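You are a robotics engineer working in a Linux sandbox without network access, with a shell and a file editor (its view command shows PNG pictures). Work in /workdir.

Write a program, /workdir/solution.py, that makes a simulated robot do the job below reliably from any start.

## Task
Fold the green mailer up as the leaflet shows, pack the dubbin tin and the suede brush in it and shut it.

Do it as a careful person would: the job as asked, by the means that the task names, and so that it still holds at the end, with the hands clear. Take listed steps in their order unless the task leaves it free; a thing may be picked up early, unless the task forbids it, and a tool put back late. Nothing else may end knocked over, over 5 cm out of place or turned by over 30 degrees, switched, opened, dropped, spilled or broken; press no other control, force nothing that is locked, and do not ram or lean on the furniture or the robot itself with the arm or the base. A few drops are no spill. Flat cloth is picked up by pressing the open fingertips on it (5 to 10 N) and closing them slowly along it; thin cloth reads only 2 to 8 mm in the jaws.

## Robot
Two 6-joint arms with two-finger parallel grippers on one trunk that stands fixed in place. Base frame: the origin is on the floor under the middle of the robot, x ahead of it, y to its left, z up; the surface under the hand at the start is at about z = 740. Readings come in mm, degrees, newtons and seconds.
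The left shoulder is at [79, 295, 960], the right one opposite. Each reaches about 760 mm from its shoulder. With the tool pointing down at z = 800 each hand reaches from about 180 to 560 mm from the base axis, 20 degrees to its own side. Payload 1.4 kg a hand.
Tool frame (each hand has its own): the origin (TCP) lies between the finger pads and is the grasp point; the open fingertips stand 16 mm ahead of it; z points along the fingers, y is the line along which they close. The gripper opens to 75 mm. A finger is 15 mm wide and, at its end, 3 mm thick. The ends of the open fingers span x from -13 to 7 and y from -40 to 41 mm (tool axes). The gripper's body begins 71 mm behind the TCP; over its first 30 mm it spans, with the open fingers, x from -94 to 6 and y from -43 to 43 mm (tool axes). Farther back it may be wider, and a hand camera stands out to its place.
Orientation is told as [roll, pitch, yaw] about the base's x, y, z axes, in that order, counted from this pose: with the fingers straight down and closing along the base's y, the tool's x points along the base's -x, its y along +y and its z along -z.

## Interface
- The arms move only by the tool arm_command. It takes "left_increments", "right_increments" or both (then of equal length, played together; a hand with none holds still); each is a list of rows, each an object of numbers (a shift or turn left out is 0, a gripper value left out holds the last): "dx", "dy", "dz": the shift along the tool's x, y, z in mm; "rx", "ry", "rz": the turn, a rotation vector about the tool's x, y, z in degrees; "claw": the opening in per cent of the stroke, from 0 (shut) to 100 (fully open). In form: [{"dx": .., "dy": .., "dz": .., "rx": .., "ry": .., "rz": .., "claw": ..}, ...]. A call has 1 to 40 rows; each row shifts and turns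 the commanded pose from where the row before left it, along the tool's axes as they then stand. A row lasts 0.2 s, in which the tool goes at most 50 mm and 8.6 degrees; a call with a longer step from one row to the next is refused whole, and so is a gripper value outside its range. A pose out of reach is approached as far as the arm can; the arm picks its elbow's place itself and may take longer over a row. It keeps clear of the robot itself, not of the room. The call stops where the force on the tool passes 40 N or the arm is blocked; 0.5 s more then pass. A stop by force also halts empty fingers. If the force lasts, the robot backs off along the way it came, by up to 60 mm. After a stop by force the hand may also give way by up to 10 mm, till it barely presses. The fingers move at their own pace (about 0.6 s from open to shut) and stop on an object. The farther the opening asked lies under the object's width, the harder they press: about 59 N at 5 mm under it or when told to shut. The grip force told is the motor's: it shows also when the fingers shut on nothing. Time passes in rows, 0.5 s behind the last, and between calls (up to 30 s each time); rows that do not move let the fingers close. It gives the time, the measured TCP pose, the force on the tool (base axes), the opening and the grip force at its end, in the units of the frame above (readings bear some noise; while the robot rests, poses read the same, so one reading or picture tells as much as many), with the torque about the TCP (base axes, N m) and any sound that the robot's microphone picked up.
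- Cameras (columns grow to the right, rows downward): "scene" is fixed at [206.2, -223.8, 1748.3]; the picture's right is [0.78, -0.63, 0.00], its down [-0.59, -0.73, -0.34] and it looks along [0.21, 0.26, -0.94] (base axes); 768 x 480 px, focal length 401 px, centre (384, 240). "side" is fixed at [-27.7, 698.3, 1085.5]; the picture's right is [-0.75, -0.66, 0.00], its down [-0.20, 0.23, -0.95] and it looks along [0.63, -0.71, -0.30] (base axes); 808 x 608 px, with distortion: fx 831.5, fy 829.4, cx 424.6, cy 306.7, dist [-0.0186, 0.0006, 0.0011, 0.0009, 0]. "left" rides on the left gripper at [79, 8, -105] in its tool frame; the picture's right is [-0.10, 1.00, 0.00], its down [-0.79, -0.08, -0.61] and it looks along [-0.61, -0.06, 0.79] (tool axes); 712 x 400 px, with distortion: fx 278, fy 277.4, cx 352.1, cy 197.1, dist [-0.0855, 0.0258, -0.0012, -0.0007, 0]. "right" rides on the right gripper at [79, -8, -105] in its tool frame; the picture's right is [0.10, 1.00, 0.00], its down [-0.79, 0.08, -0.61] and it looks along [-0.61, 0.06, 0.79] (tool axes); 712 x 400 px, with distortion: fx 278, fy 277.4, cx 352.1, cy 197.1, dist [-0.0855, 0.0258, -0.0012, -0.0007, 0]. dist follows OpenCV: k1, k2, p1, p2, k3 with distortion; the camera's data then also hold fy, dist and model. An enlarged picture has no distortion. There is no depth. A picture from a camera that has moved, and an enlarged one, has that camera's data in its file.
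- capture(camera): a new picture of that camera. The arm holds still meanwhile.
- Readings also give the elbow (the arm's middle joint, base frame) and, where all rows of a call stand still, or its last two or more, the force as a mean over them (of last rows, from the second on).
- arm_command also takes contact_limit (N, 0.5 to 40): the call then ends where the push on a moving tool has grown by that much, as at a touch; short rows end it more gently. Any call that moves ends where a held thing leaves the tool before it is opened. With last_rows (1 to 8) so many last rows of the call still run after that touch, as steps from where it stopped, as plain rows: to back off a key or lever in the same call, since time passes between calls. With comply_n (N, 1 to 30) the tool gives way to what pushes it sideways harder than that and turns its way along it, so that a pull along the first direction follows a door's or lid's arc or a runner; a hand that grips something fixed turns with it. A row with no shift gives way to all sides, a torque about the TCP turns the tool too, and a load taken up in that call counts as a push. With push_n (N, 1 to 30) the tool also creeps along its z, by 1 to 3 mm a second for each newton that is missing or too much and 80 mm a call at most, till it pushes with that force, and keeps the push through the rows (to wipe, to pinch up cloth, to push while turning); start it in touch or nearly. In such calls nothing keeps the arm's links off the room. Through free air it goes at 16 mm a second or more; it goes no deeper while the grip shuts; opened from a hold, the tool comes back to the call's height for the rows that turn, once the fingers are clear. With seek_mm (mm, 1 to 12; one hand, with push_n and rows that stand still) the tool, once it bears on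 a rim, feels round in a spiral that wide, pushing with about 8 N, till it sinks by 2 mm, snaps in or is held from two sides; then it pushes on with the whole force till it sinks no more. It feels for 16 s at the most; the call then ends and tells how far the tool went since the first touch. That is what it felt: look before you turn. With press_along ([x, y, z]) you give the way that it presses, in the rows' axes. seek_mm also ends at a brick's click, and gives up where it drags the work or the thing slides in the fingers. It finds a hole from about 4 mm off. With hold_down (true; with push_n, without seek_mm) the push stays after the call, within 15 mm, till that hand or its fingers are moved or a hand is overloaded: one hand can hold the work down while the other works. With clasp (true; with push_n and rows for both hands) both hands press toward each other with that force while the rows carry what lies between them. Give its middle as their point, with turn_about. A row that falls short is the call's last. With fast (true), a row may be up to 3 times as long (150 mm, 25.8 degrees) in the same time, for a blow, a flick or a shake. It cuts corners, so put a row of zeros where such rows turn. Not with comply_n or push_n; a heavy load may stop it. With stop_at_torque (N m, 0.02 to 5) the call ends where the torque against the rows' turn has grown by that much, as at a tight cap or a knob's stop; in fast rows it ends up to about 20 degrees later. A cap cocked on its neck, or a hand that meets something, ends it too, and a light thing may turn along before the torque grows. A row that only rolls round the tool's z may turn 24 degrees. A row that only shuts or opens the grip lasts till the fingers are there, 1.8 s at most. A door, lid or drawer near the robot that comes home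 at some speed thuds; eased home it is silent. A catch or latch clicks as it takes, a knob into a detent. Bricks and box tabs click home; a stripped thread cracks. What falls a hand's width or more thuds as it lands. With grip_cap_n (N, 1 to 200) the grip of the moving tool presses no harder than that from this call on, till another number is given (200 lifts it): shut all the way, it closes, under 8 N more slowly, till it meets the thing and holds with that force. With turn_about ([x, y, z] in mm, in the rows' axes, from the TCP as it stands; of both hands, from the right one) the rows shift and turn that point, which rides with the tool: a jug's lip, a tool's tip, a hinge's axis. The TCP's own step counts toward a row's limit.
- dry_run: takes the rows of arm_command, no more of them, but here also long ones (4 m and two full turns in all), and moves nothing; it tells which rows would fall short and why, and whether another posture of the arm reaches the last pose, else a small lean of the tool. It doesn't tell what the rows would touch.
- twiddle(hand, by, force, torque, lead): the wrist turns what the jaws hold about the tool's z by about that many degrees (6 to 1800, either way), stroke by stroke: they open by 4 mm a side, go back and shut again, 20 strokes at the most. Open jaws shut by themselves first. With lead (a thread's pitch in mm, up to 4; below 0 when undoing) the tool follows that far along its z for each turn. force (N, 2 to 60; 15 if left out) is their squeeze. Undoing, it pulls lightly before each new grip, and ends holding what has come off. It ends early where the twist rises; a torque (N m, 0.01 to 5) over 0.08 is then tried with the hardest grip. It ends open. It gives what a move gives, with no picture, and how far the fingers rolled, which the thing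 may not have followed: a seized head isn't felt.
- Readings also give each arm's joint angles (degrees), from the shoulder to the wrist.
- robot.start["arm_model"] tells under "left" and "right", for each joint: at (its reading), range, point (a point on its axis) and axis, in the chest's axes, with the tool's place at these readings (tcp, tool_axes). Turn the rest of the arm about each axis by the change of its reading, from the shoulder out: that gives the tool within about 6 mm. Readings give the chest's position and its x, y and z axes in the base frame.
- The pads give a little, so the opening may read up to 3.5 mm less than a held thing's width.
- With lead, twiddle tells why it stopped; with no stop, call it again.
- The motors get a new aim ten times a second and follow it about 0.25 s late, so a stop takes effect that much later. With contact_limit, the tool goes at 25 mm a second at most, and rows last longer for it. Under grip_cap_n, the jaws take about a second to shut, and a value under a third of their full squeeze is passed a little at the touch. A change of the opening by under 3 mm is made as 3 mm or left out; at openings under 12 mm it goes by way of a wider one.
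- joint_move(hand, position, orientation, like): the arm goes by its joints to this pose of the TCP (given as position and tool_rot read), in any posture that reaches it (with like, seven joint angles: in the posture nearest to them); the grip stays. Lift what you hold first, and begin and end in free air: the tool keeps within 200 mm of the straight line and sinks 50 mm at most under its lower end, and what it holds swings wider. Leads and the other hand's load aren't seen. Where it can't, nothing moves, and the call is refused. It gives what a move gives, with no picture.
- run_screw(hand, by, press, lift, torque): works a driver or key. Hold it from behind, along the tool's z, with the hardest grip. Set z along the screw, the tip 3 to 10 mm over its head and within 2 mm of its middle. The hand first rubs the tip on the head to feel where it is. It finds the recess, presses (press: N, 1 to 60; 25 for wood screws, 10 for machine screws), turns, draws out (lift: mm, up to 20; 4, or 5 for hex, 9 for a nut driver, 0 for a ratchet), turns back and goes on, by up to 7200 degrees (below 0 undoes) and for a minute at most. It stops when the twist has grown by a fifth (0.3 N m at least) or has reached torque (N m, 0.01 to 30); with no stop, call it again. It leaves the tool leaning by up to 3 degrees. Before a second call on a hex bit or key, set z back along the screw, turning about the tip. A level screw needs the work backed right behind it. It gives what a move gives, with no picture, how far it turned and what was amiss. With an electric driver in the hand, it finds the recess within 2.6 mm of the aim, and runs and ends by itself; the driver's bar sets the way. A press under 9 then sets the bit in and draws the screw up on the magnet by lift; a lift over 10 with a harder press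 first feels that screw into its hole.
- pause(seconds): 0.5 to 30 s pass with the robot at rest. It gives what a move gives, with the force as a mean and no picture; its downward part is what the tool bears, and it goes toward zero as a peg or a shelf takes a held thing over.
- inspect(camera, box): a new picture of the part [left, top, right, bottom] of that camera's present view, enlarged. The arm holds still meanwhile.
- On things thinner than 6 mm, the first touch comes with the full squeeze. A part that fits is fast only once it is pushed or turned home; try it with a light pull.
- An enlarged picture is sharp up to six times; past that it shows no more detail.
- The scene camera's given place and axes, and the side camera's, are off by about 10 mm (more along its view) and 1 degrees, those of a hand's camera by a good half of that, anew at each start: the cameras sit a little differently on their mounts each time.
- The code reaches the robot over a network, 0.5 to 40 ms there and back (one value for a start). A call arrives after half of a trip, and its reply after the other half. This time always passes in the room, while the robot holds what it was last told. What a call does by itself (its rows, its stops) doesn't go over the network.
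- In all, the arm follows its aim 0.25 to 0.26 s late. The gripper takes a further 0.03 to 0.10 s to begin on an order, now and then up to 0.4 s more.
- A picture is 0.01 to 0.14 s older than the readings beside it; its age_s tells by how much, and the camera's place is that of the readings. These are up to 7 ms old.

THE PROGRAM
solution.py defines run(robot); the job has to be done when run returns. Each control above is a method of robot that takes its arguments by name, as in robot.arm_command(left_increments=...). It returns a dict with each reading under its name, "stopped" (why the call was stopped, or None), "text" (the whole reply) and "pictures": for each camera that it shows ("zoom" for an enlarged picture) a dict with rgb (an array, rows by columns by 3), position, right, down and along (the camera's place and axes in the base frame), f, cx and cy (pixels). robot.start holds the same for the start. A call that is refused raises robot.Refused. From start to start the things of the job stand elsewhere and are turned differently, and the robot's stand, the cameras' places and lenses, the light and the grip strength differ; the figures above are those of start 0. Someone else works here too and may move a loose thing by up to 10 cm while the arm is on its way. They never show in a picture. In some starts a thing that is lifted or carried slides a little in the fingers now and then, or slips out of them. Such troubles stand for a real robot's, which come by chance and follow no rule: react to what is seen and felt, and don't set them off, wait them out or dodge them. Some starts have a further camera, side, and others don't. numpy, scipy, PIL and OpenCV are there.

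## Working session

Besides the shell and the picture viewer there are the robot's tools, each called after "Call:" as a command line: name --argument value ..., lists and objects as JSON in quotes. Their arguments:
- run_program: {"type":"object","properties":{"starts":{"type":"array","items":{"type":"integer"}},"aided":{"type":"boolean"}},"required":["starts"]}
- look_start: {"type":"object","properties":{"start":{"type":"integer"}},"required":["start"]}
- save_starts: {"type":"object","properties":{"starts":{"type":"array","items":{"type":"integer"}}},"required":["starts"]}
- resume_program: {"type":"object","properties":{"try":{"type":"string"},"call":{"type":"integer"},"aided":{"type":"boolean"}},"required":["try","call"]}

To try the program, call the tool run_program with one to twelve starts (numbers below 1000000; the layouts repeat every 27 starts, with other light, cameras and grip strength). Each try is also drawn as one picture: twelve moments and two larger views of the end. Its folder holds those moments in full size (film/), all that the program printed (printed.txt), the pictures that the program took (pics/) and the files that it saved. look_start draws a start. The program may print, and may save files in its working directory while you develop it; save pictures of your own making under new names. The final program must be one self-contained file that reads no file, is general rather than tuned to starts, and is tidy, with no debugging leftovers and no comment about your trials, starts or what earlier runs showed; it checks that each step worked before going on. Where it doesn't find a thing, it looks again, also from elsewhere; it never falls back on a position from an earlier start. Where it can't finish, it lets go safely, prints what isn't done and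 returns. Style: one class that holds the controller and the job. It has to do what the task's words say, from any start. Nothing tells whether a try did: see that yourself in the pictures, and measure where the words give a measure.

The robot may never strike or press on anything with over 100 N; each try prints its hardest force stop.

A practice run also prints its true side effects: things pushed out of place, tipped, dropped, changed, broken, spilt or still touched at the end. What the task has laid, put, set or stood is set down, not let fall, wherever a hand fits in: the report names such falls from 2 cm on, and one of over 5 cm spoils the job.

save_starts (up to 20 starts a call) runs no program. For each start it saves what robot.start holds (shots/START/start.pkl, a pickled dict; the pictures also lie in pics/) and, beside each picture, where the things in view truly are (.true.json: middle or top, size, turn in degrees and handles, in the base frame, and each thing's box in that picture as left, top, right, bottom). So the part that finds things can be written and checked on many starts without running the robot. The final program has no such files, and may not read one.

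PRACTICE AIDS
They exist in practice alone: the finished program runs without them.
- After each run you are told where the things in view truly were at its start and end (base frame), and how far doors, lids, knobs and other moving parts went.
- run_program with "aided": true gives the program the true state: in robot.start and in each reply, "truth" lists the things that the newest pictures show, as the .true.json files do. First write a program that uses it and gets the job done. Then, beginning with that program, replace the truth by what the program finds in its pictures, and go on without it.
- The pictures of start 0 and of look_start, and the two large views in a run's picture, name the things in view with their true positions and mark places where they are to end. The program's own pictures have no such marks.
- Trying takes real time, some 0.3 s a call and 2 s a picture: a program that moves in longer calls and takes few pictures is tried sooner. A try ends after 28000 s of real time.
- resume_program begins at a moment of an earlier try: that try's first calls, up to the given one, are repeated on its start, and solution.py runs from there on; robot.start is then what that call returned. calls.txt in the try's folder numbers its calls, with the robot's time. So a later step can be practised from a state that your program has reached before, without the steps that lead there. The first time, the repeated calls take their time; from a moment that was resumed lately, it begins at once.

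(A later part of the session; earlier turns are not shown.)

```bash
cd /workdir; cat src/h_job.py src/dev.py; cat mk.py
```

```text
    # ------------------------------------------------------------ the job

    def place_blank(self):
        """The next move that brings the flat blank to where its lid points at one hand, if any is needed."""
        angle = wrap(self.berth[2] - self.state[2])
        if abs(angle) > 14:
            astray = self.hub - self.in_room(BLANK_CENTRE)[:2]
            if np.linalg.norm(astray) < 140 and (push := self.plan_push(self.state[POSE], angle)[1]):
                return f"turn the blank by up to {abs(angle) // 30 * 30 + 30:.0f} degrees", self.turn_blank, *push
            poses = [self.state[POSE] + (*(astray + shift), 0) for shift in product(range(-75, 76, 25), repeat=2)]
            worth = np.reshape([self.plan_push(pose, angle)[0] for pose in poses], (7, 7)).clip(-20)
            best = cv2.blur(worth, (3, 3)).ravel() + worth.ravel()
            if worth.flat[best.argmax()] == -20:
                raise LookupError("there is no room to turn the blank")
            return "slide the blank to where it can be turned", self.drag_blank, poses[best.argmax()]
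        if not self.at(self.berth, 30, 14):
            return "slide the blank between the hands", self.drag_blank, self.berth
        return None

    def next_wall_step(self):
        """The next step toward standing front and back walls, if any is needed."""
        front, back, lid = map(self.angle, ("front", "back", "lid"))
        if front < 8 and back < 12 and lid < 10:
            return self.place_blank() or ("lift the tuck flap", self.lift_tuck, self.lead)
        if not self.at(self.berth, 70, 180):
            return "slide the blank back between the hands", self.drag_blank, self.berth
        if front < 6 or back < 12:
            return "break the walls' creases", self.break_creases, self.lead
        fronts, backs = self.tries["raise the front wall"], self.tries["raise the back wall"]
        if back < 55 and front < (81 if fronts < 2 and not backs else 65):
            return "raise the front wall", self.raise_front, self.lead
        if back < (78 if backs < 2 else 65):
            return "raise the back wall", self.raise_back, self.lead
        return None

    def next_side_step(self):
        """The next step toward finished side walls, if any is needed."""
        for side, word in HANDS.items():
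            if self.angle("outer", side) < 20 and min(self.angle(f"{end} ear", side) for end in ("front", "back")) < 70:
                return f"fold the {word} ears in", self.fold_ears, side
        for side, word in HANDS.items():
            outer, flap = self.angle("outer", side), self.angle("top", side) + self.angle("inner", side)
            roll, square = f"roll the {word} wall in", f"square the walls for the {word} side"
            if self.wall_down(side) and (self.clicks[side] > 1 or self.tries[roll] > 2):
                continue
            if 2 * outer + flap < 13:
                return f"curl the {word} flap", self.curl_flap, side
            if min(self.angle("front"), self.angle("back")) < 83 and self.tries[square] <= self.tries[roll]:
                return square, self.square_walls, side
            if outer < 25 or flap < 55:
                return f"raise the {word} wall", self.raise_side, side
            return roll, self.roll_wall, side
        return None

    def next_lid_step(self):
        """The next step toward a shut lid, if any is needed."""
        if self.ajar() < 35:
            if self.ajar() > 3 or not self.tries["press the lid home"]:
                return "press the lid home", self.press_lid
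            return None
        for side, word in HANDS.items():
            if self.angle("wing", side) < 88:
                if not self.at((*self.desk, -90), 32, 10):
                    return "turn the box to face the robot", self.swing_box, (*self.desk, -90)
                return f"fold the {word} wing", self.fold_wing, side
        if not self.at((self.desk[0] - 10, 0, 0), 40, 12):
            return "turn the box sideways", self.swing_box, (self.desk[0] - 10, 0, 0)
        if self.angle("tuck") < 42:
            return "bend the tuck flap", self.bend_tuck
        return "close the lid", self.close_lid

    def next_step(self):
        """What is to be done next: its description, its method and the method's arguments."""
        if not self.things:
            return self.next_lid_step()
        for name in self.things:
            if not self.wall_down(-1) and self.parking(name)[1] > 18 and self.tries[f"set the {name} aside"] < 3:
                return f"set the {name} aside", self.park, name
        if not self.tries["turn the box to face the robot"] and (step := self.next_wall_step()):
            return step
        if not self.at((*self.desk, -90), 32, 10):
            return "turn the box to face the robot", self.swing_box, (*self.desk, -90)
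        name = "brush" if "brush" in self.things else "tin"
        return self.next_side_step() or (f"pack the {name}", self.pack, name)

    def attempt(self, step, *arguments):
        """Run a step, and look at what came of it."""
        try:
            step(*arguments)
        except (RuntimeError, self.robot.Refused) as trouble:
            print(f"{self.goal}: {trouble}")
            self.command = {side: self.reading(side) for side in HANDS}
        self.survey()
        if step == self.pack:
            self.check_packed(*arguments)
        elif step == self.park:
            self.spot(*arguments)
        elif self.tries[self.goal] > 1:
            for name in self.things:
                self.spot(name)

    def run(self):
        self.goal = "find the mailer, the tin and the brush"
        try:
            self.get_bearings()
            while step := self.next_step():
                self.goal = step[0]
                self.tries[self.goal] += 1
                if self.tries[self.goal] > TRIES:
                    raise LookupError(f"{TRIES} tries were not enough")
                self.attempt(*step[1:])
            print("The mailer is folded, packed and shut.")
        except (LookupError, RuntimeError, self.robot.Refused) as trouble:
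            print(f"Not done: could not {self.goal} ({trouble}); the steps after that are left undone.")
            for side in list(self.busy):
                with suppress(RuntimeError, self.robot.Refused):
                    self.retire(side)


def run(robot):
    MailerPacker(robot).run()


import pickle, time, traceback, base64, zlib, sys
np.set_printoptions(precision=1, suppress=True, linewidth=200)
TN={'front':'front wall','back':'back wall','lid':'lid','tuck':'tuck flap'}
for w in ('left','right'): TN.update({f'{w} front ear':f'{w} front ear',f'{w} back ear':f'{w} back ear',f'{w} outer':f'{w} outer wall',f'{w} top':f'{w} wall top',f'{w} inner':f'{w} inner wall',f'{w} wing':f'{w} lid wing'})
SH={n:{'front':'F','back':'B','lid':'lid','tuck':'tk'}.get(n) or ''.join(w[0] for w in n.split()) for n in CREASES}
class Spy:
    def __init__(s,r): s.r=r; s.start=r.start; s.Refused=r.Refused; s.n=0; s.d=None
    def __getattr__(s,k):
        def f(**kw):
            o=getattr(s.r,k)(**kw); s.n+=1; s.d.note(o); return o
        return f
class Dev(MailerPacker):
    def __init__(s,robot):
        s.f=open('log.txt','w',buffering=1); s.T={}; s.shown={}; s.t=0; s.k=0; s.nv=0; s.goal=''
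        spy=Spy(robot); spy.d=s; super().__init__(spy); s.note(robot.start)
    def log(s,*a): print(*a,file=s.f)
    def note(s,r):
        s.t=r.get('t',s.t); s.T.update({t['name']:t for t in r.get('truth',[])})
    def true(s):
        o={SH[k]:round(s.T['green mailer '+n]['now']) for k,n in TN.items() if 'green mailer '+n in s.T}; m=s.T.get('green mailer')
        if m: o['M']='%d,%d,%d'%(*m['centre'][:2],m['yaw'])+(',t%d'%m['tilt'] if m['tilt'] else '')
        return o
    def delta(s):
        now=s.true(); now['in']=s.inside() or 0; o=' '.join(f'{k}={v}' for k,v in now.items() if v!=s.shown.get(k,0)); s.shown=now; return o
    def line(s,side,tag):
        fr=sys._getframe(2); names=[]
        while fr and fr.f_code.co_name not in('attempt','run'): names.append(fr.f_code.co_name); fr=fr.f_back
        names=[n for n in names[::-1][1:] if n not in('move','shift')]
        f=lambda v:' '.join('%.0f'%(x+0) for x in np.round(v)+0.); a=s.tip(side)
        F=s.basis.T@np.array(s.reply[HANDS[side]+'_contact_force']); r=s.reply
        s.log(f"  [{s.t:.0f}] {HANDS[side][0]} {'.'.join(names)[:14]}{tag} ({f(a)}) e({f(s.aim(side)-a)}) F({f(F)}) o{s.opening(side):.0f}{' H%.0f'%np.linalg.norm(r[HANDS[-side]+'_contact_force']) if -side in s.busy else ''} |",s.delta(),(r.get('stopped') or '')[:40],r.get('heard') or '',*['SHORT '+str(r[k])[:90] for k in r if 'out of reach' in k])
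    def send(s,side,rows,**o):
        try: return super().send(side,rows,**o)
        finally: s.line(side,'')
    def wait(s,t):
        super().wait(t)
        if t>.5: s.log(f'  wait {t} |',s.delta())
    def overlay(s,v,tag):
        im=v['colour'].astype(np.uint8).copy(); i,px,w=s.green_edges(v,s.state); ok=s.edge_profiles(v,px,w,np.arange(-1.5,1.6)).max(1,initial=0)>.35
        for q,k in zip(px,ok): cv2.circle(im,tuple(map(int,q*8)),10,(255,255,0) if k else (255,0,0),-1,cv2.LINE_AA,3)
        cv2.putText(im,f'{s.nv} {tag}',(5,20),0,.6,(255,255,255),2); cv2.imwrite(f'o{s.nv}.jpg',im[...,::-1])
    def prepare(s,p,side=0):
        v=super().prepare(p,side); v['raw']=p; return v
    def fit_mailer(s,v,unsure=(),search=None,thorough=False):
        s.nv+=1; before=(s.state.copy(),s.spread.copy()); t=time.process_time(); side=v['side']
        tip0=side and s.tip(side); q=super().fit_mailer(v,unsure,search,thorough)
        raw={k:a for k,a in v['raw'].items() if k!='rgb'}; raw['png']=cv2.imencode('.png',np.ascontiguousarray(v['raw']['rgb']))[1]
        pickle.dump(dict(raw=raw,side=side,reply={k:a for k,a in s.reply.items() if k not in('pictures','truth')},mount=s.mount,before=before,unsure=set(unsure),search=search,T=s.T,after=s.state),open(f'f{s.nv}.pkl','wb'))
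        s.overlay(v,f"{HANDS.get(side,'scene')} {q or 0:.2f} {s.goal}"); T=s.true(); m=s.T.get('green mailer'); e=''
        if m: e='dM(%.0f %.0f %.1f)'%(*(s.state[:2]-m['centre'][:2]),wrap(s.state[2]-m['yaw']))
        bad=' '.join(f'{SH[n]}:{s.state[k]:.0f}/{T[SH[n]]}' for n,k in CREASES.items() if SH[n] in T and n[-3:] not in('top','ner') and abs(s.state[k]-T[SH[n]])>(3 if n in LONG_ARMED else 7))
        for w in('left','right'):
            a=s.state[CREASES[w+' top']]+s.state[CREASES[w+' inner']]; b=T.get(w[0]+'t',0)+T.get(w[0]+'i',0)
            if abs(a-b)>12: bad+=f' {w[0]}sum:{a:.0f}/{b}'
        s.log(f"{'  ' if side else ' '}fit{s.nv} {HANDS.get(side,'scene')} q{q or 0:.2f}/{s.agreement(v,s.state)[1]} {e}",s.state[ERRORS[side]] if side else '',bad and 'OFF '+bad,('THOROUGH '+','.join(SH[n] for n in unsure)) if thorough else '','%.1fs'%(time.process_time()-t))
        return q
    def find_thing(s,v,name,c,reach,floor=0):
        o=super().find_thing(v,name,c,reach,floor); t=s.T.get({'tin':'dubbin tin','brush':'suede brush'}[name])
        s.log(f"  find {name} {HANDS.get(v['side'],'scene')} c{o[0]:.2f} {o[1]}",*(['true',t['centre'],t['yaw'],t['tilt']] if t else [])); return o
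    def inside(s):
        m=s.T.get('green mailer'); o=''
        for n in ('dubbin tin','suede brush'):
            if m and n in s.T:
                p=spin(-m['yaw'])@(np.array(s.T[n]['centre'])-[*m['centre'][:2],740])
                if abs(p[0])<100 and abs(p[1])<70: o+=' %s(%.0f %.0f %.0f %s)'%(n.split()[1],*p,'%.0f'%wrap(s.T[n]['yaw']-m['yaw']-90,180) if 'brush' in n else '')
        return o
    KEEP=('command','bent','mount','busy','holding','clicks','state','spread','unsure','wood','things','contents','tries','edge','end','room','hub','desk','lead','berth','point','goal','k','nv')
    def get_bearings(s):
        if RESUME:
            D=pickle.loads(zlib.decompress(base64.b64decode(RESUME))); p=D.pop('scene'); p['rgb']=np.zeros(p.pop('shape'),np.uint8); s.__dict__.update(D); s.arms=D['arms']; s.room=s.room.astype(np.float32); s.scene=s.prepare(p); s.reply=s.robot.start; s.desk[0]=445; return
        super().get_bearings(); cv2.imwrite('room.png',np.dstack([np.minimum(s.room*3,255),s.bare*90,s.bare*90])[::-1,::-1].astype(np.uint8))
        s.log('BEARINGS edge',s.edge,'end',s.end,'hub',s.hub,'desk',s.desk,'berth',s.berth,'mount',*s.mount.values(),'err',s.state[19:31])
    def next_step(s):
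        D={k:getattr(s,k) for k in s.KEEP if hasattr(s,k)}; D['arms']=s.arms; D['room']=np.minimum(s.room,255).astype(np.uint8); p=s.scene['raw']; D['scene']={**{k:a for k,a in p.items() if k!='rgb'},'shape':p['rgb'].shape}
        pickle.dump((s.t,D),open(f's{s.k}.pkl','wb'))
        st=super().next_step(); s.log(f"#{s.k} t{s.t:.1f} [{' '.join(f'{k}={v}' for k,v in s.true().items() if v not in (0,1,-1))}]{s.inside()} ->",st and st[0]); s.k+=1
        if st and STOP and any(w in st[0] for w in STOP.split('|')) or s.k>LAST: raise SystemExit
        return st
def run(robot):
    if RESUME: robot.start.setdefault('arm_model',None); robot.start.setdefault('chest position',[0,0,960])
    d=Dev(robot); t=time.time(); import builtins
    globals()['print']=lambda *a,file=None:builtins.print(*([] if file else ['!!']),*a,file=d.f)
    try: d.run()
    except SystemExit: pass
    except Exception: d.log('!! EXC',traceback.format_exc()[-900:])
    d.log('END t%.0f calls %d wall %.0f'%(d.t,d.robot.n,time.time()-t))
"""mk.py final | mk.py dev [stop-words] [run step [nsteps]]"""
import sys,glob,pickle,base64,zlib
src=''.join(open(f).read() for f in sorted(glob.glob('src/?_*.py')))
if sys.argv[1]=='dev':
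    a=sys.argv[2:]; stop=a[0] if a else ''; res=''; last=200
    if len(a)>1:
        r=glob.glob(f'runs/{a[1]}*')[0]; t,D=pickle.load(open(f'{r}/s{a[2]}.pkl','rb')); res=base64.b64encode(zlib.compress(pickle.dumps(D))).decode()
        if len(a)>3: last=int(a[2])+int(a[3])
        print(r[5:],[l.split()[0] for l in open(r+'/calls.txt') if len(l.split())>1 and l.split()[1]==str(t)])
    src=src[:src.index('\n\ndef run(robot)')]+open('src/dev.py').read()+f'STOP={stop!r}; LAST={last}\nRESUME={res!r}\n'
import os
if sys.argv[1]=='dev' and os.environ.get('EXP'): src+=open('exp.py').read()
compile(src,'s','exec'); open('solution.py','w').write(src)
```

```bash
cd /workdir; cat src/e_survey.py src/f_place.py
```

```text
    # ------------------------------------------------------------ keeping track

    def angle(self, name, side=None):
        return self.state[CREASES[f"{HANDS[side]} {name}" if side else name]]

    def ajar(self):
        """How far the lid stands open."""
        return 180 - self.angle("back") - self.angle("lid")

    def disturb(self, *names, side=None):
        """Note that these creases are about to be bent."""
        self.unsure |= {name if name in CREASES else f"{HANDS[side]} {name}" for name in names}
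        self.bent |= self.unsure

    def expect(self, angles, side=None):
        """Note where these creases should have come to rest, for the next survey to start from."""
        for name, angle in angles.items():
            self.state[CREASES[name if name in CREASES else f"{HANDS[side]} {name}"]] = angle

    def in_room(self, points, pose=None):
        pose = self.state if pose is None else pose
        return np.asarray(points, float) @ spin(pose[2]).T + (*pose[:2], BENCH)

    def survey(self):
        """Find the mailer's place and folds in the scene camera."""
        for side in sorted(self.busy, key=lambda side: -self.reading(side)[0][2]):
            self.retire(side)
        self.doubt(POSE, (10, 10, 5))
        self.doubt([CREASES[name] for name in self.bent], 2)
        for margin, search in ((60, (30, 20)), (130, (130, 60)), (300, (300, 180))):
            view = self.enlarge(self.in_room(self.place_samples(self.state)[0]), margin)
            for thorough in (False, True):
                self.doubt([CREASES[name] for name in self.unsure], 10)
                fit = self.fit_mailer(view, self.unsure, search, thorough) or 0
                self.unsure = self.misfits(view) if fit > GOOD_FIT else set(self.bent)
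                if not self.unsure:
                    break
            if fit > GOOD_FIT:
                self.unsure = set()
                return
            self.doubt(POSE, (margin, margin, 30))
        raise LookupError("the mailer cannot be made out")

    def glance(self, side):
        """Set this hand's errors against the mailer from where it now is."""
        view = self.capture(side)
        self.doubt(POSE, (1.5, 1.5, 0.7))
        for scale in (1, 3):
            self.doubt(ERRORS[side], scale * np.repeat([0.7, 2.5], 3))
            fit = self.fit_mailer(view)
            if fit is None or fit > GOOD_FIT:
                break
        else:
            if self.tries[self.goal] < 3:
                raise RuntimeError("the mailer is not where it was")
        self.use_frame(self.state, self.mirror)

    def spot(self, name):
        """Find the tin or the brush: where it last was, else anywhere, else from other places of the arms."""
        if name in self.things:
            last = self.things[name]
            view = self.enlarge(np.array([(*last[:2], BENCH)]), 150)
            contrast, pose = self.find_thing(view, name, last, 90)
            if contrast > 1:
                self.things[name] = pose
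                return
        for place in (None, (240, 480), (420, 170), (430, 430)):
            views = [self.scene] if place is None and name not in self.things else []
            if place:
                for side in HANDS:
                    self.place_arm(side, np.array([place[0], -side * place[1], 215.0]))
                    self.busy.add(side)
                    views.append(self.capture(side))
            contrast, pose = max((self.find_thing(view, name, (500, 0), 400) for view in (*views, self.capture())),
                                 key=lambda match: match[0])
            if contrast > 1:
                self.things[name] = pose
                return
        raise LookupError(f"the {name} cannot be found")

    def check_packed(self, name):
        """Look where a thing has come to lie, and note its place if that is in the box."""
        self.spot(name)
        place = spin(-self.state[2]) @ (self.things[name] - self.state[POSE])
        if (abs(place[:2]) < (82, 52)).all():
            self.contents[name] = place
            del self.things[name]

    def get_bearings(self):
        """Find the blank, tie all three cameras to it, and map the bench."""
        self.scene = self.prepare(self.robot.start["pictures"]["scene"])
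        views = [self.scene]
        for side in HANDS:
            self.jaws(side, 75)
            self.place_arm(side, np.array([310.0, -400.0 * side, 215.0]))
        views.append(self.capture())
        if not any((self.fit_mailer(view, search=(300, 180)) or 0) > GOOD_FIT for view in views[::-1]):
            raise LookupError("the mailer cannot be found")
        self.survey()
        for side in HANDS:
            for back in (50, 110, 0):
                centre = self.in_room(BLANK_CENTRE)
                place = (np.clip(centre[0] - back, 290, 430), -side * np.clip(70 - side * centre[1], 10, 250), 150)
                self.use_frame((0, 0, 0))
                self.fly(side, place, lean(0, 0, 180))
                view = self.capture(side)
                if self.calibrate_mount(side, view) and (self.fit_mailer(view) or 0) > GOOD_FIT:
                    break
                self.survey()
            self.retire(side)
            views += [view, self.capture(side)]
        self.survey()
        for name in THINGS:
            self.spot(name)
        self.map_bench(views)

    def map_bench(self, views):
        """The bench's edges, the room on it, and the places where the mailer is worked on."""
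        for view in views:
            self.note_bench(view)
        bare = cv2.morphologyEx(self.bare.astype(np.uint8), cv2.MORPH_OPEN, np.ones((5, 5), np.uint8))
        xs, ys = self.cells[..., 0], self.cells[..., 1]
        movable = np.zeros_like(bare)
        solids = [self.in_room(np.c_[outline, outline[:, 0] * 0]) for *_, outline in PANELS.values()]
        solids += [self.in_room(np.c_[THINGS[name][0], THINGS[name][0][:, 0] * 0], pose)
                   for name, pose in self.things.items()]
        for solid in solids:
            cv2.fillConvexPoly(movable, np.round((solid[:, :2] - ROOM[0]) / CELL).astype(np.int32)[:, ::-1], 1)
        top, step = (bare | movable).astype(float), np.repeat([1, -1], 8)
        self.edge = xs[np.convolve(top[:90, abs(ys[0]) < 280].mean(1), step, "same").argmax(), 0]
        near = (xs[:, 0] > self.edge) & (xs[:, 0] < self.edge + 260)
        self.end = ys[0, np.where(ys[0] > 200, np.convolve(top[near].mean(0), step, "same"), 0).argmin()]
        free = bare | cv2.dilate(movable, np.ones((11, 11), np.uint8)) | (xs < self.edge + 16) | (ys > self.end - 16)
        free = cv2.morphologyEx(free, cv2.MORPH_CLOSE, np.ones((9, 9), np.uint8))
        self.room = cv2.distanceTransform(free, cv2.DIST_L2, 5) * CELL
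        blocked = free == 0
        back = xs[blocked & (abs(ys) < 150)].min(initial=900)
        x = min(max(420, self.edge + 100), max(back - BLANK_RADIUS - 20, self.edge + 100))
        right = ys[blocked & (abs(xs - x) < 110) & (ys < -100)].max(initial=-600)
        self.hub = np.array([x, np.clip((self.end + right) / 2, -50, 50)])
        self.desk = np.array([445.0, self.hub[1]])
        x = max(x, min(410, back - 200))
        places = {1: (x, max(0, right + 405), 180), -1: (x, min(0, self.end - 280), 0)}
        self.lead = min(HANDS, key=lambda side: abs(wrap(places[side][2] - self.state[2]))
                        + 20 * side + 999 * (abs(places[side][1]) > 115))
        self.berth = np.array(places[self.lead])

    def clearance(self, points):
        """How far these points lie from what must stay where it is."""
        return self.pick(self.room, ((points[..., :2] - ROOM[0]) / CELL)[..., ::-1].reshape(-1, 1, 2)).reshape(
            points.shape[:-1])

    def from_brink(self, points):
        return np.minimum(points[..., 0] - self.edge, self.end - points[..., 1])

    def twist(self, side, points, rotations):
        """How far the hand's camera is turned from facing the shoulder."""
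        home, camera = self.shoulder(side)[:2] - points[..., :2], rotations[..., 0]
        return abs(wrap(np.degrees(np.arctan2(home[..., 1], home[..., 0]) - np.arctan2(camera[..., 1], camera[..., 0]))))

    def can_work(self, side, points, rotations, stretch=0):
        """Whether the hand can be at these points of the bench without meeting the shoulder or the trunk."""
        tips = np.concatenate([points[..., :2], points[..., :1] * 0 + BENCH + 10], -1)
        clear = (tips + rotations @ (100, 0, -150))[..., 0] > self.chest[0] + 170
        clear &= (self.posture(side, tips, rotations)[0] > REACH[0] + 23) & (self.twist(side, tips, rotations) < 95)
        return clear & (self.overreach(side, tips, rotations) < stretch)

    # ------------------------------------------------------------ the tin and the brush

    def out_of_the_way(self, points):
        """How far these points lie outside the area that the mailer and the hands at work sweep."""
        def beside(start, end, radius):
            along = np.subtract(end, start)
            share = np.clip((points - start) @ along / (along @ along + 1), 0, 1)
            return np.linalg.norm(points - start - share[..., None] * along, axis=-1) - radius

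        gaps = [beside(self.desk + (0, 120), self.desk - (0, 120), 125), beside(self.desk, self.desk, 200)]
        if self.angle("back") < 55:
            gaps.append(beside(self.berth[:2], self.berth[:2] - (0, 170 * self.lead), 125))
            gaps.append(beside(self.berth[:2], self.desk, 200))
        if self.angle("lid") < 4 > self.angle("back") and not self.at(self.berth, 30, 14):
            gaps.append(beside(self.in_room(BLANK_CENTRE)[:2], self.hub, BLANK_RADIUS))
        return np.min(gaps, 0)

    def grip_ways(self, side, name, points, yaw, tilt):
        """Headings in which the hand might lean to take a thing at these points, and how awkward each is."""
        ways = np.arange(0, 360, 15) if name == "tin" or yaw is None else yaw + np.array([0, 180])
        rotations, points = np.array([lean(way, tilt, way) for way in ways]), points[..., None, :]
        box = self.state[:2] if self.angle("back") > 20 else self.desk
        fit = np.linalg.norm(points + (rotations @ (80, 0, -120))[:, :2] - box, axis=-1) > 160
        fit &= self.can_work(side, points, rotations, 0 if yaw is None else 40)
        strain = self.twist(side, points, rotations) + 45 * ~self.can_work(side, points, rotations)
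        return ways, np.where(fit, strain, np.inf)

    def parking(self, name):
        """The best pose in which to leave a thing, and by how much that beats where it is."""
        pose, size = self.things[name], THINGS[name][0][:, 0].max()
        side = 1 if pose[1] < self.hub[1] else -1
        points = np.vstack([self.cells[::2, ::2].reshape(-1, 2), pose[:2]])
        ways, strain = self.grip_ways(side, name, points, None, GRIP_TILT)
        seen = self.project(self.scene, *self.camera(self.scene, self.state), np.c_[points, points[:, 0] * 0 + BENCH])
        seen = self.pick(np.ones_like(self.scene["green"]), seen[:, None] + [(-35, -35), (35, 35)]).min(1)
        worth = np.minimum(self.out_of_the_way(points) - size, 25) + 15 * seen
        here = worth[-1] - 40 * np.isinf(self.grip_ways(side, name, pose[:2], pose[2], GRIP_TILT)[1].min())
        fit = (self.clearance(points) > size + 22) & (self.from_brink(points) > size + 18) & (strain.min(1) < 70)
        fit &= -side * (points[:, 1] - self.hub[1]) > 100
        for other in self.things.values():
            fit &= (other is pose) | (np.linalg.norm(points - other[:2], axis=1) > 130)
        worth = np.where(fit, worth - np.linalg.norm(points - pose[:2], axis=1) / 50, -np.inf)
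        best = worth.argmax()
        return np.r_[points[best], ways[strain[best].argmin()]], worth[best] - here

    def take(self, side, name, tilts):
        """Pick a thing up; the frame is then the thing's, with the hand leaning toward its -y."""
        pose = self.things[name]
        for tilt in tilts:
            ways, strain = self.grip_ways(side, name, pose[:2], pose[2], tilt)
            if np.isfinite(strain.min()):
                break
        else:
            return False
        way, rotation = ways[strain.argmin()], wall_hand(0, tilt)
        self.use_frame((*pose[:2], way + 90))
        self.fly(side, [(0, -25, 170), (0, -25, 75)], rotation, 75)
        contrast, seen = self.find_thing(self.capture(side), name, pose, 60)
        across, along, _ = self.basis.T @ (seen - pose)
        if contrast > 0.9 and abs(across) < 20 and abs(along) < 25:
            self.use_frame((*(pose + self.basis @ (across, along / 3, 0))[:2], way + 90))
        elif self.tries[self.goal] < 3:
            raise RuntimeError(f"the {name} is not where it was")
        self.fly(side, (0, 4, 42), rotation)
        self.move(side, (0, 4, 10), step=8, rest=2)
        width = 2 * THINGS[name][0][:, 1].max()
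        self.grip(side, 25, width - 5, width + 3)
        self.shift(side, UP * 32, step=12)
        return True

    def set_down(self, side, name, floor):
        """Lower what the hand holds until it stands."""
        width = 2 * THINGS[name][0][:, 1].max()
        self.check_grip(side, width - 5, width + 3)
        for limit in (4, 7):
            self.move(side, (*self.aim(side)[:2], floor - 4), step=3, contact_limit=limit)
            if self.tip(side)[2] < floor + 17:
                break

    def park(self, name):
        """Set a thing down where it is out of the way and easy to take again."""
        pose = self.parking(name)[0]
        side = 1 if self.things[name][1] < self.hub[1] else -1
        if not self.take(side, name, (GRIP_TILT, 20, 40, 5)):
            self.draw_near(side, name)
            return
        rotation, height = self.attitude(side), self.aim(side)[2]
        self.use_frame((*pose[:2], pose[2] + 90))
        self.move(side, (0, 4, height), rotation, step=22, rest=2)
        self.things[name] = pose
        self.move(side, (0, 4, 24), step=8)
        self.set_down(side, name, 0)
        self.jaws(side, 75)
        self.shift(side, (0, -15, 70))

    def draw_near(self, side, name):
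        """Hook the shut fingers behind a thing that is too far to grip, and pull it toward the shoulder."""
        pose = self.things[name]
        home = self.shoulder(side)[:2] - pose[:2]
        way = np.degrees(np.arctan2(home[1], home[0]))
        self.use_frame((*pose[:2], way))
        skew, depth = (wrap(pose[2] + 90 - way, 180), 17) if name == "brush" else (0, 27)
        if abs(skew) > 62:
            skew, depth = wrap(skew + 90, 180), 47
        hook = UP * 9 - heading(skew) * depth - (26, 0, 0)
        rotation = self.within_reach(side, hook, lean(0, 25, 90 * side))
        self.fly(side, [hook + (120, 0, 140), hook + UP * 45], rotation, 0)
        pull = 130 * heading(skew * 0.6)
        self.move(side, [hook, hook + pull], rotation, step=7, rest=2)
        self.shift(side, UP * 70)
        self.things[name] = pose + self.basis @ pull * 0.8

    def pack(self, name):
        """Lay the brush across the box against its back wall, or the tin in the other half."""
        side = 1 if self.things[name][1] < self.state[1] else -1
        if not self.take(side, name, (GRIP_TILT,)):
            self.park(name)
            return
        self.use_frame(self.state, side)
        half = -np.sign(self.contents["brush"][0] * side) if name == "tin" else 1
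        straight = wall_hand(0, GRIP_TILT)
        entry, rotation = ((20, -3), spin(52) @ straight) if name == "brush" else ((half * 30, 2), straight)
        entry = np.array([*entry, 0]) + rotation @ straight.T @ (0, 4, 0)
        start = self.aim(side)
        self.move(side, (max(start[0], 200), *start[1:]), step=22)
        self.move(side, [(200, -30, start[2]), (165, -30, 80)], straight, step=22, rest=2)
        self.glance(side)
        self.fly(side, [(entry[0] + 30, -20, 80), entry + UP * 76], rotation)
        self.things[name] = self.in_room(entry * (side, 1, 1)) * (1, 1, 0)
        if self.move(side, entry + UP * 24, step=5, contact_limit=7) and self.tip(side)[2] > 34:
            self.move(side, entry + UP * 24, step=5, contact_limit=10)
        if name == "brush":
            self.move(side, [(24, 4, 21), (33, 4, 19), (33, 14, 19)], straight, step=5, rest=2)
        self.set_down(side, name, CARD)
        self.jaws(side, 2 * THINGS[name][0][:, 1].max() + 11)
        self.move(side, [self.aim(side) + (0, -10, 40), (entry[0], -35, 110), (190, -40, 150)])

    # ------------------------------------------------------------ placing the mailer

    def at(self, pose, distance, angle):
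        return np.linalg.norm(self.state[:2] - pose[:2]) < distance and abs(wrap(self.state[2] - pose[2])) < angle

    def has_room(self, pose, tips=()):
        """Whether the flat blank can lie in this pose, and a fingertip be at these points."""
        card = self.in_room(OUTLINE, pose)
        points = np.vstack([card, *tips])[:, :2]
        return (self.from_brink(self.in_room(BLANK_CENTRE, pose)) > 60 and self.clearance(card).min() > 12
                and all(np.linalg.norm(points - thing[:2], axis=1).min() > 45 for thing in self.things.values())
                and all(self.from_brink(tip) > 18 and self.clearance(tip[None]) > 50 for tip in tips))

    def pushing_hand(self, side, path, ways):
        """A turn of the hand that can follow the path.  Pushing away from its camera, it would ride over an edge."""
        for camera in 180 + side * np.array([0, 20, -20, 40, -40, 60, -60, 80, -80, 100]):
            rotation = bench_hand(path.mean(0), camera)
            if (ways @ heading(camera) > 0.05).all() and self.can_work(side, path, rotation, 10).all():
                return rotation
        return None

    def plan_push(self, start, angle):
        """The best push that turns the blank from this pose toward this angle: its worth, and how to make it."""
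        best = -np.inf, None
        for (spot, way), half, side in product(PUSHES, HANDS, HANDS):
            spot, way = np.multiply(spot, (half, 1, 1)), np.multiply(way, (half, 1, 1))
            arm = np.cross(spot - BLANK_CENTRE, way)[2]
            if arm * angle < 0:
                continue
            pivot = BLANK_CENTRE + np.cross(UP, way) * BLANK_GYRATION ** 2 / arm
            path = self.in_room([spot - way * 20], start)
            for swing in np.sign(angle) * np.arange(0, min(abs(angle), 50) + 2, 4):
                pose = np.r_[self.in_room(pivot - spin(swing) @ pivot, start)[:2], start[2] + swing]
                path = np.vstack([path, self.in_room(spot, pose)])
                rotation = self.pushing_hand(side, path, np.array([spin(start[2]) @ way, spin(pose[2]) @ way]))
                if rotation is None or not self.has_room(pose, path[[0, -1]]):
                    break
                astray = np.linalg.norm(self.in_room(BLANK_CENTRE, pose)[:2] - self.hub)
                worth = abs(swing) - astray / 15 - abs(path[0, 1] + 200 * side) / 100
                if abs(swing) >= min(abs(angle) - 6, 16) and worth > best[0]:
                    best = worth, (side, rotation, path - UP * BENCH, pose)
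        return best

    def slide(self, side, path, force, pose):
        """Take the fingertip along the path while it presses down, make up for its lag, and lift it."""
        options = {"step": 9, "rest": 2, "push_n": force}
        self.move(side, path, press_along=self.downward(side), **options)
        self.shift(side, (path[-1] - self.tip(side)) * (1, 1, 0), press_along=self.downward(side), **options)
        self.state[POSE] = pose
        self.doubt(POSE, (20, 20, 10))
        self.lift(side, UP * 70)

    def turn_blank(self, side, rotation, path, pose):
        """Turn the flat blank by pushing its edge with a fingertip that slides on the bench."""
        self.use_frame((0, 0, 0))
        self.fly(side, [path[0] + UP * 170, path[0] + UP * 70], rotation, 0)
        self.glance(side)
        self.use_frame((0, 0, 0))
        self.slide(side, path[1:] + UP * self.touch(side, *path[0, :2]), 3, pose)

    def drag_blank(self, goal):
        """Slide the mailer to this place, with a fingertip pressed on its base; it slips by about a sixth."""
        start = self.in_room((0, 20, -BENCH))
        way = np.r_[goal[:2] - self.state[:2], 0]
        side = 1 if start[1] + way[1] / 2 < 0 else -1
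        camera = 180 + side * np.clip(420 - min(start[0], start[0] + way[0]), 0, 70)
        self.use_frame((0, 0, 0))
        self.fly(side, [start + UP * 200, start + UP * 70], bench_hand(start + way / 2, camera), 0)
        self.glance(side)
        self.use_frame((0, 0, 0))
        end = start + UP * self.touch(side, *start[:2], CARD) + 1.17 * way + 5 * unit(way)
        self.shift(side, UP * 0, rest=3, push_n=8, press_along=self.downward(side))
        self.slide(side, [end], 8, (*goal[:2], self.state[2]))

    def grip_lid(self, side):
        """Take the tuck flap and the top of the lid together, and hold the lid leaning a little forward."""
        def spot(along):
            turned, shift = self.panel_frames(self.state)["lid"]
            return turned @ (10, 206.1 + along, CARD / 2) + shift

        mirror = self.mirror
        self.use_frame(self.state, side)
        rotation = tuck_hand(np.clip(99 - self.ajar(), -15, 40), 0, 25)
        self.fly(side, [spot(66) + (60, -6, 15), spot(66) + (30, -6, 0)], rotation, 60)
        self.glance(side)
        self.disturb("lid", "tuck", "back")
        self.move(side, [spot(58) + (25, -4, 0), spot(10) + (4, -3, 0), spot(-16)], rotation, step=10)
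        self.steer(side, on_tuck(82, 0, -16) + (10, 0, 0), tuck_hand(9, 0, 25), tries=3)
        self.grip(side, 50, 1.5, 7)
        self.use_frame(self.state, mirror)

    def drop_lid(self, side):
        self.jaws(side, 44)
        self.shift(side, (32 * side * self.mirror, -10, 72))

    def swing_box(self, goal):
        """Slide the standing box to this pose, holding it by its lid."""
        angle = wrap(goal[2] - self.state[2])
        middle = wrap(self.state[2] + angle / 2 + 90)
        side = -np.sign(middle).astype(int) if abs(middle) > 12 else 1 if self.state[1] + goal[1] < 0 else -1
        self.use_frame(self.state)
        self.grip_lid(side)
        way, spot, rotation = self.basis.T @ ((*goal[:2], BENCH) - self.origin), self.tip(side), self.attitude(side)
        shares = np.linspace(0, 1, int(abs(angle) / 6 + np.linalg.norm(way) / 15) + 3)[1:]
        self.move(side, [way * share + spin(angle * share) @ spot + UP for share in shares],
                  [spin(angle * share) @ rotation for share in shares], rest=2)
        self.state[POSE] = *goal[:2], self.state[2] + angle
        self.use_frame(self.state)
        self.drop_lid(side)
```

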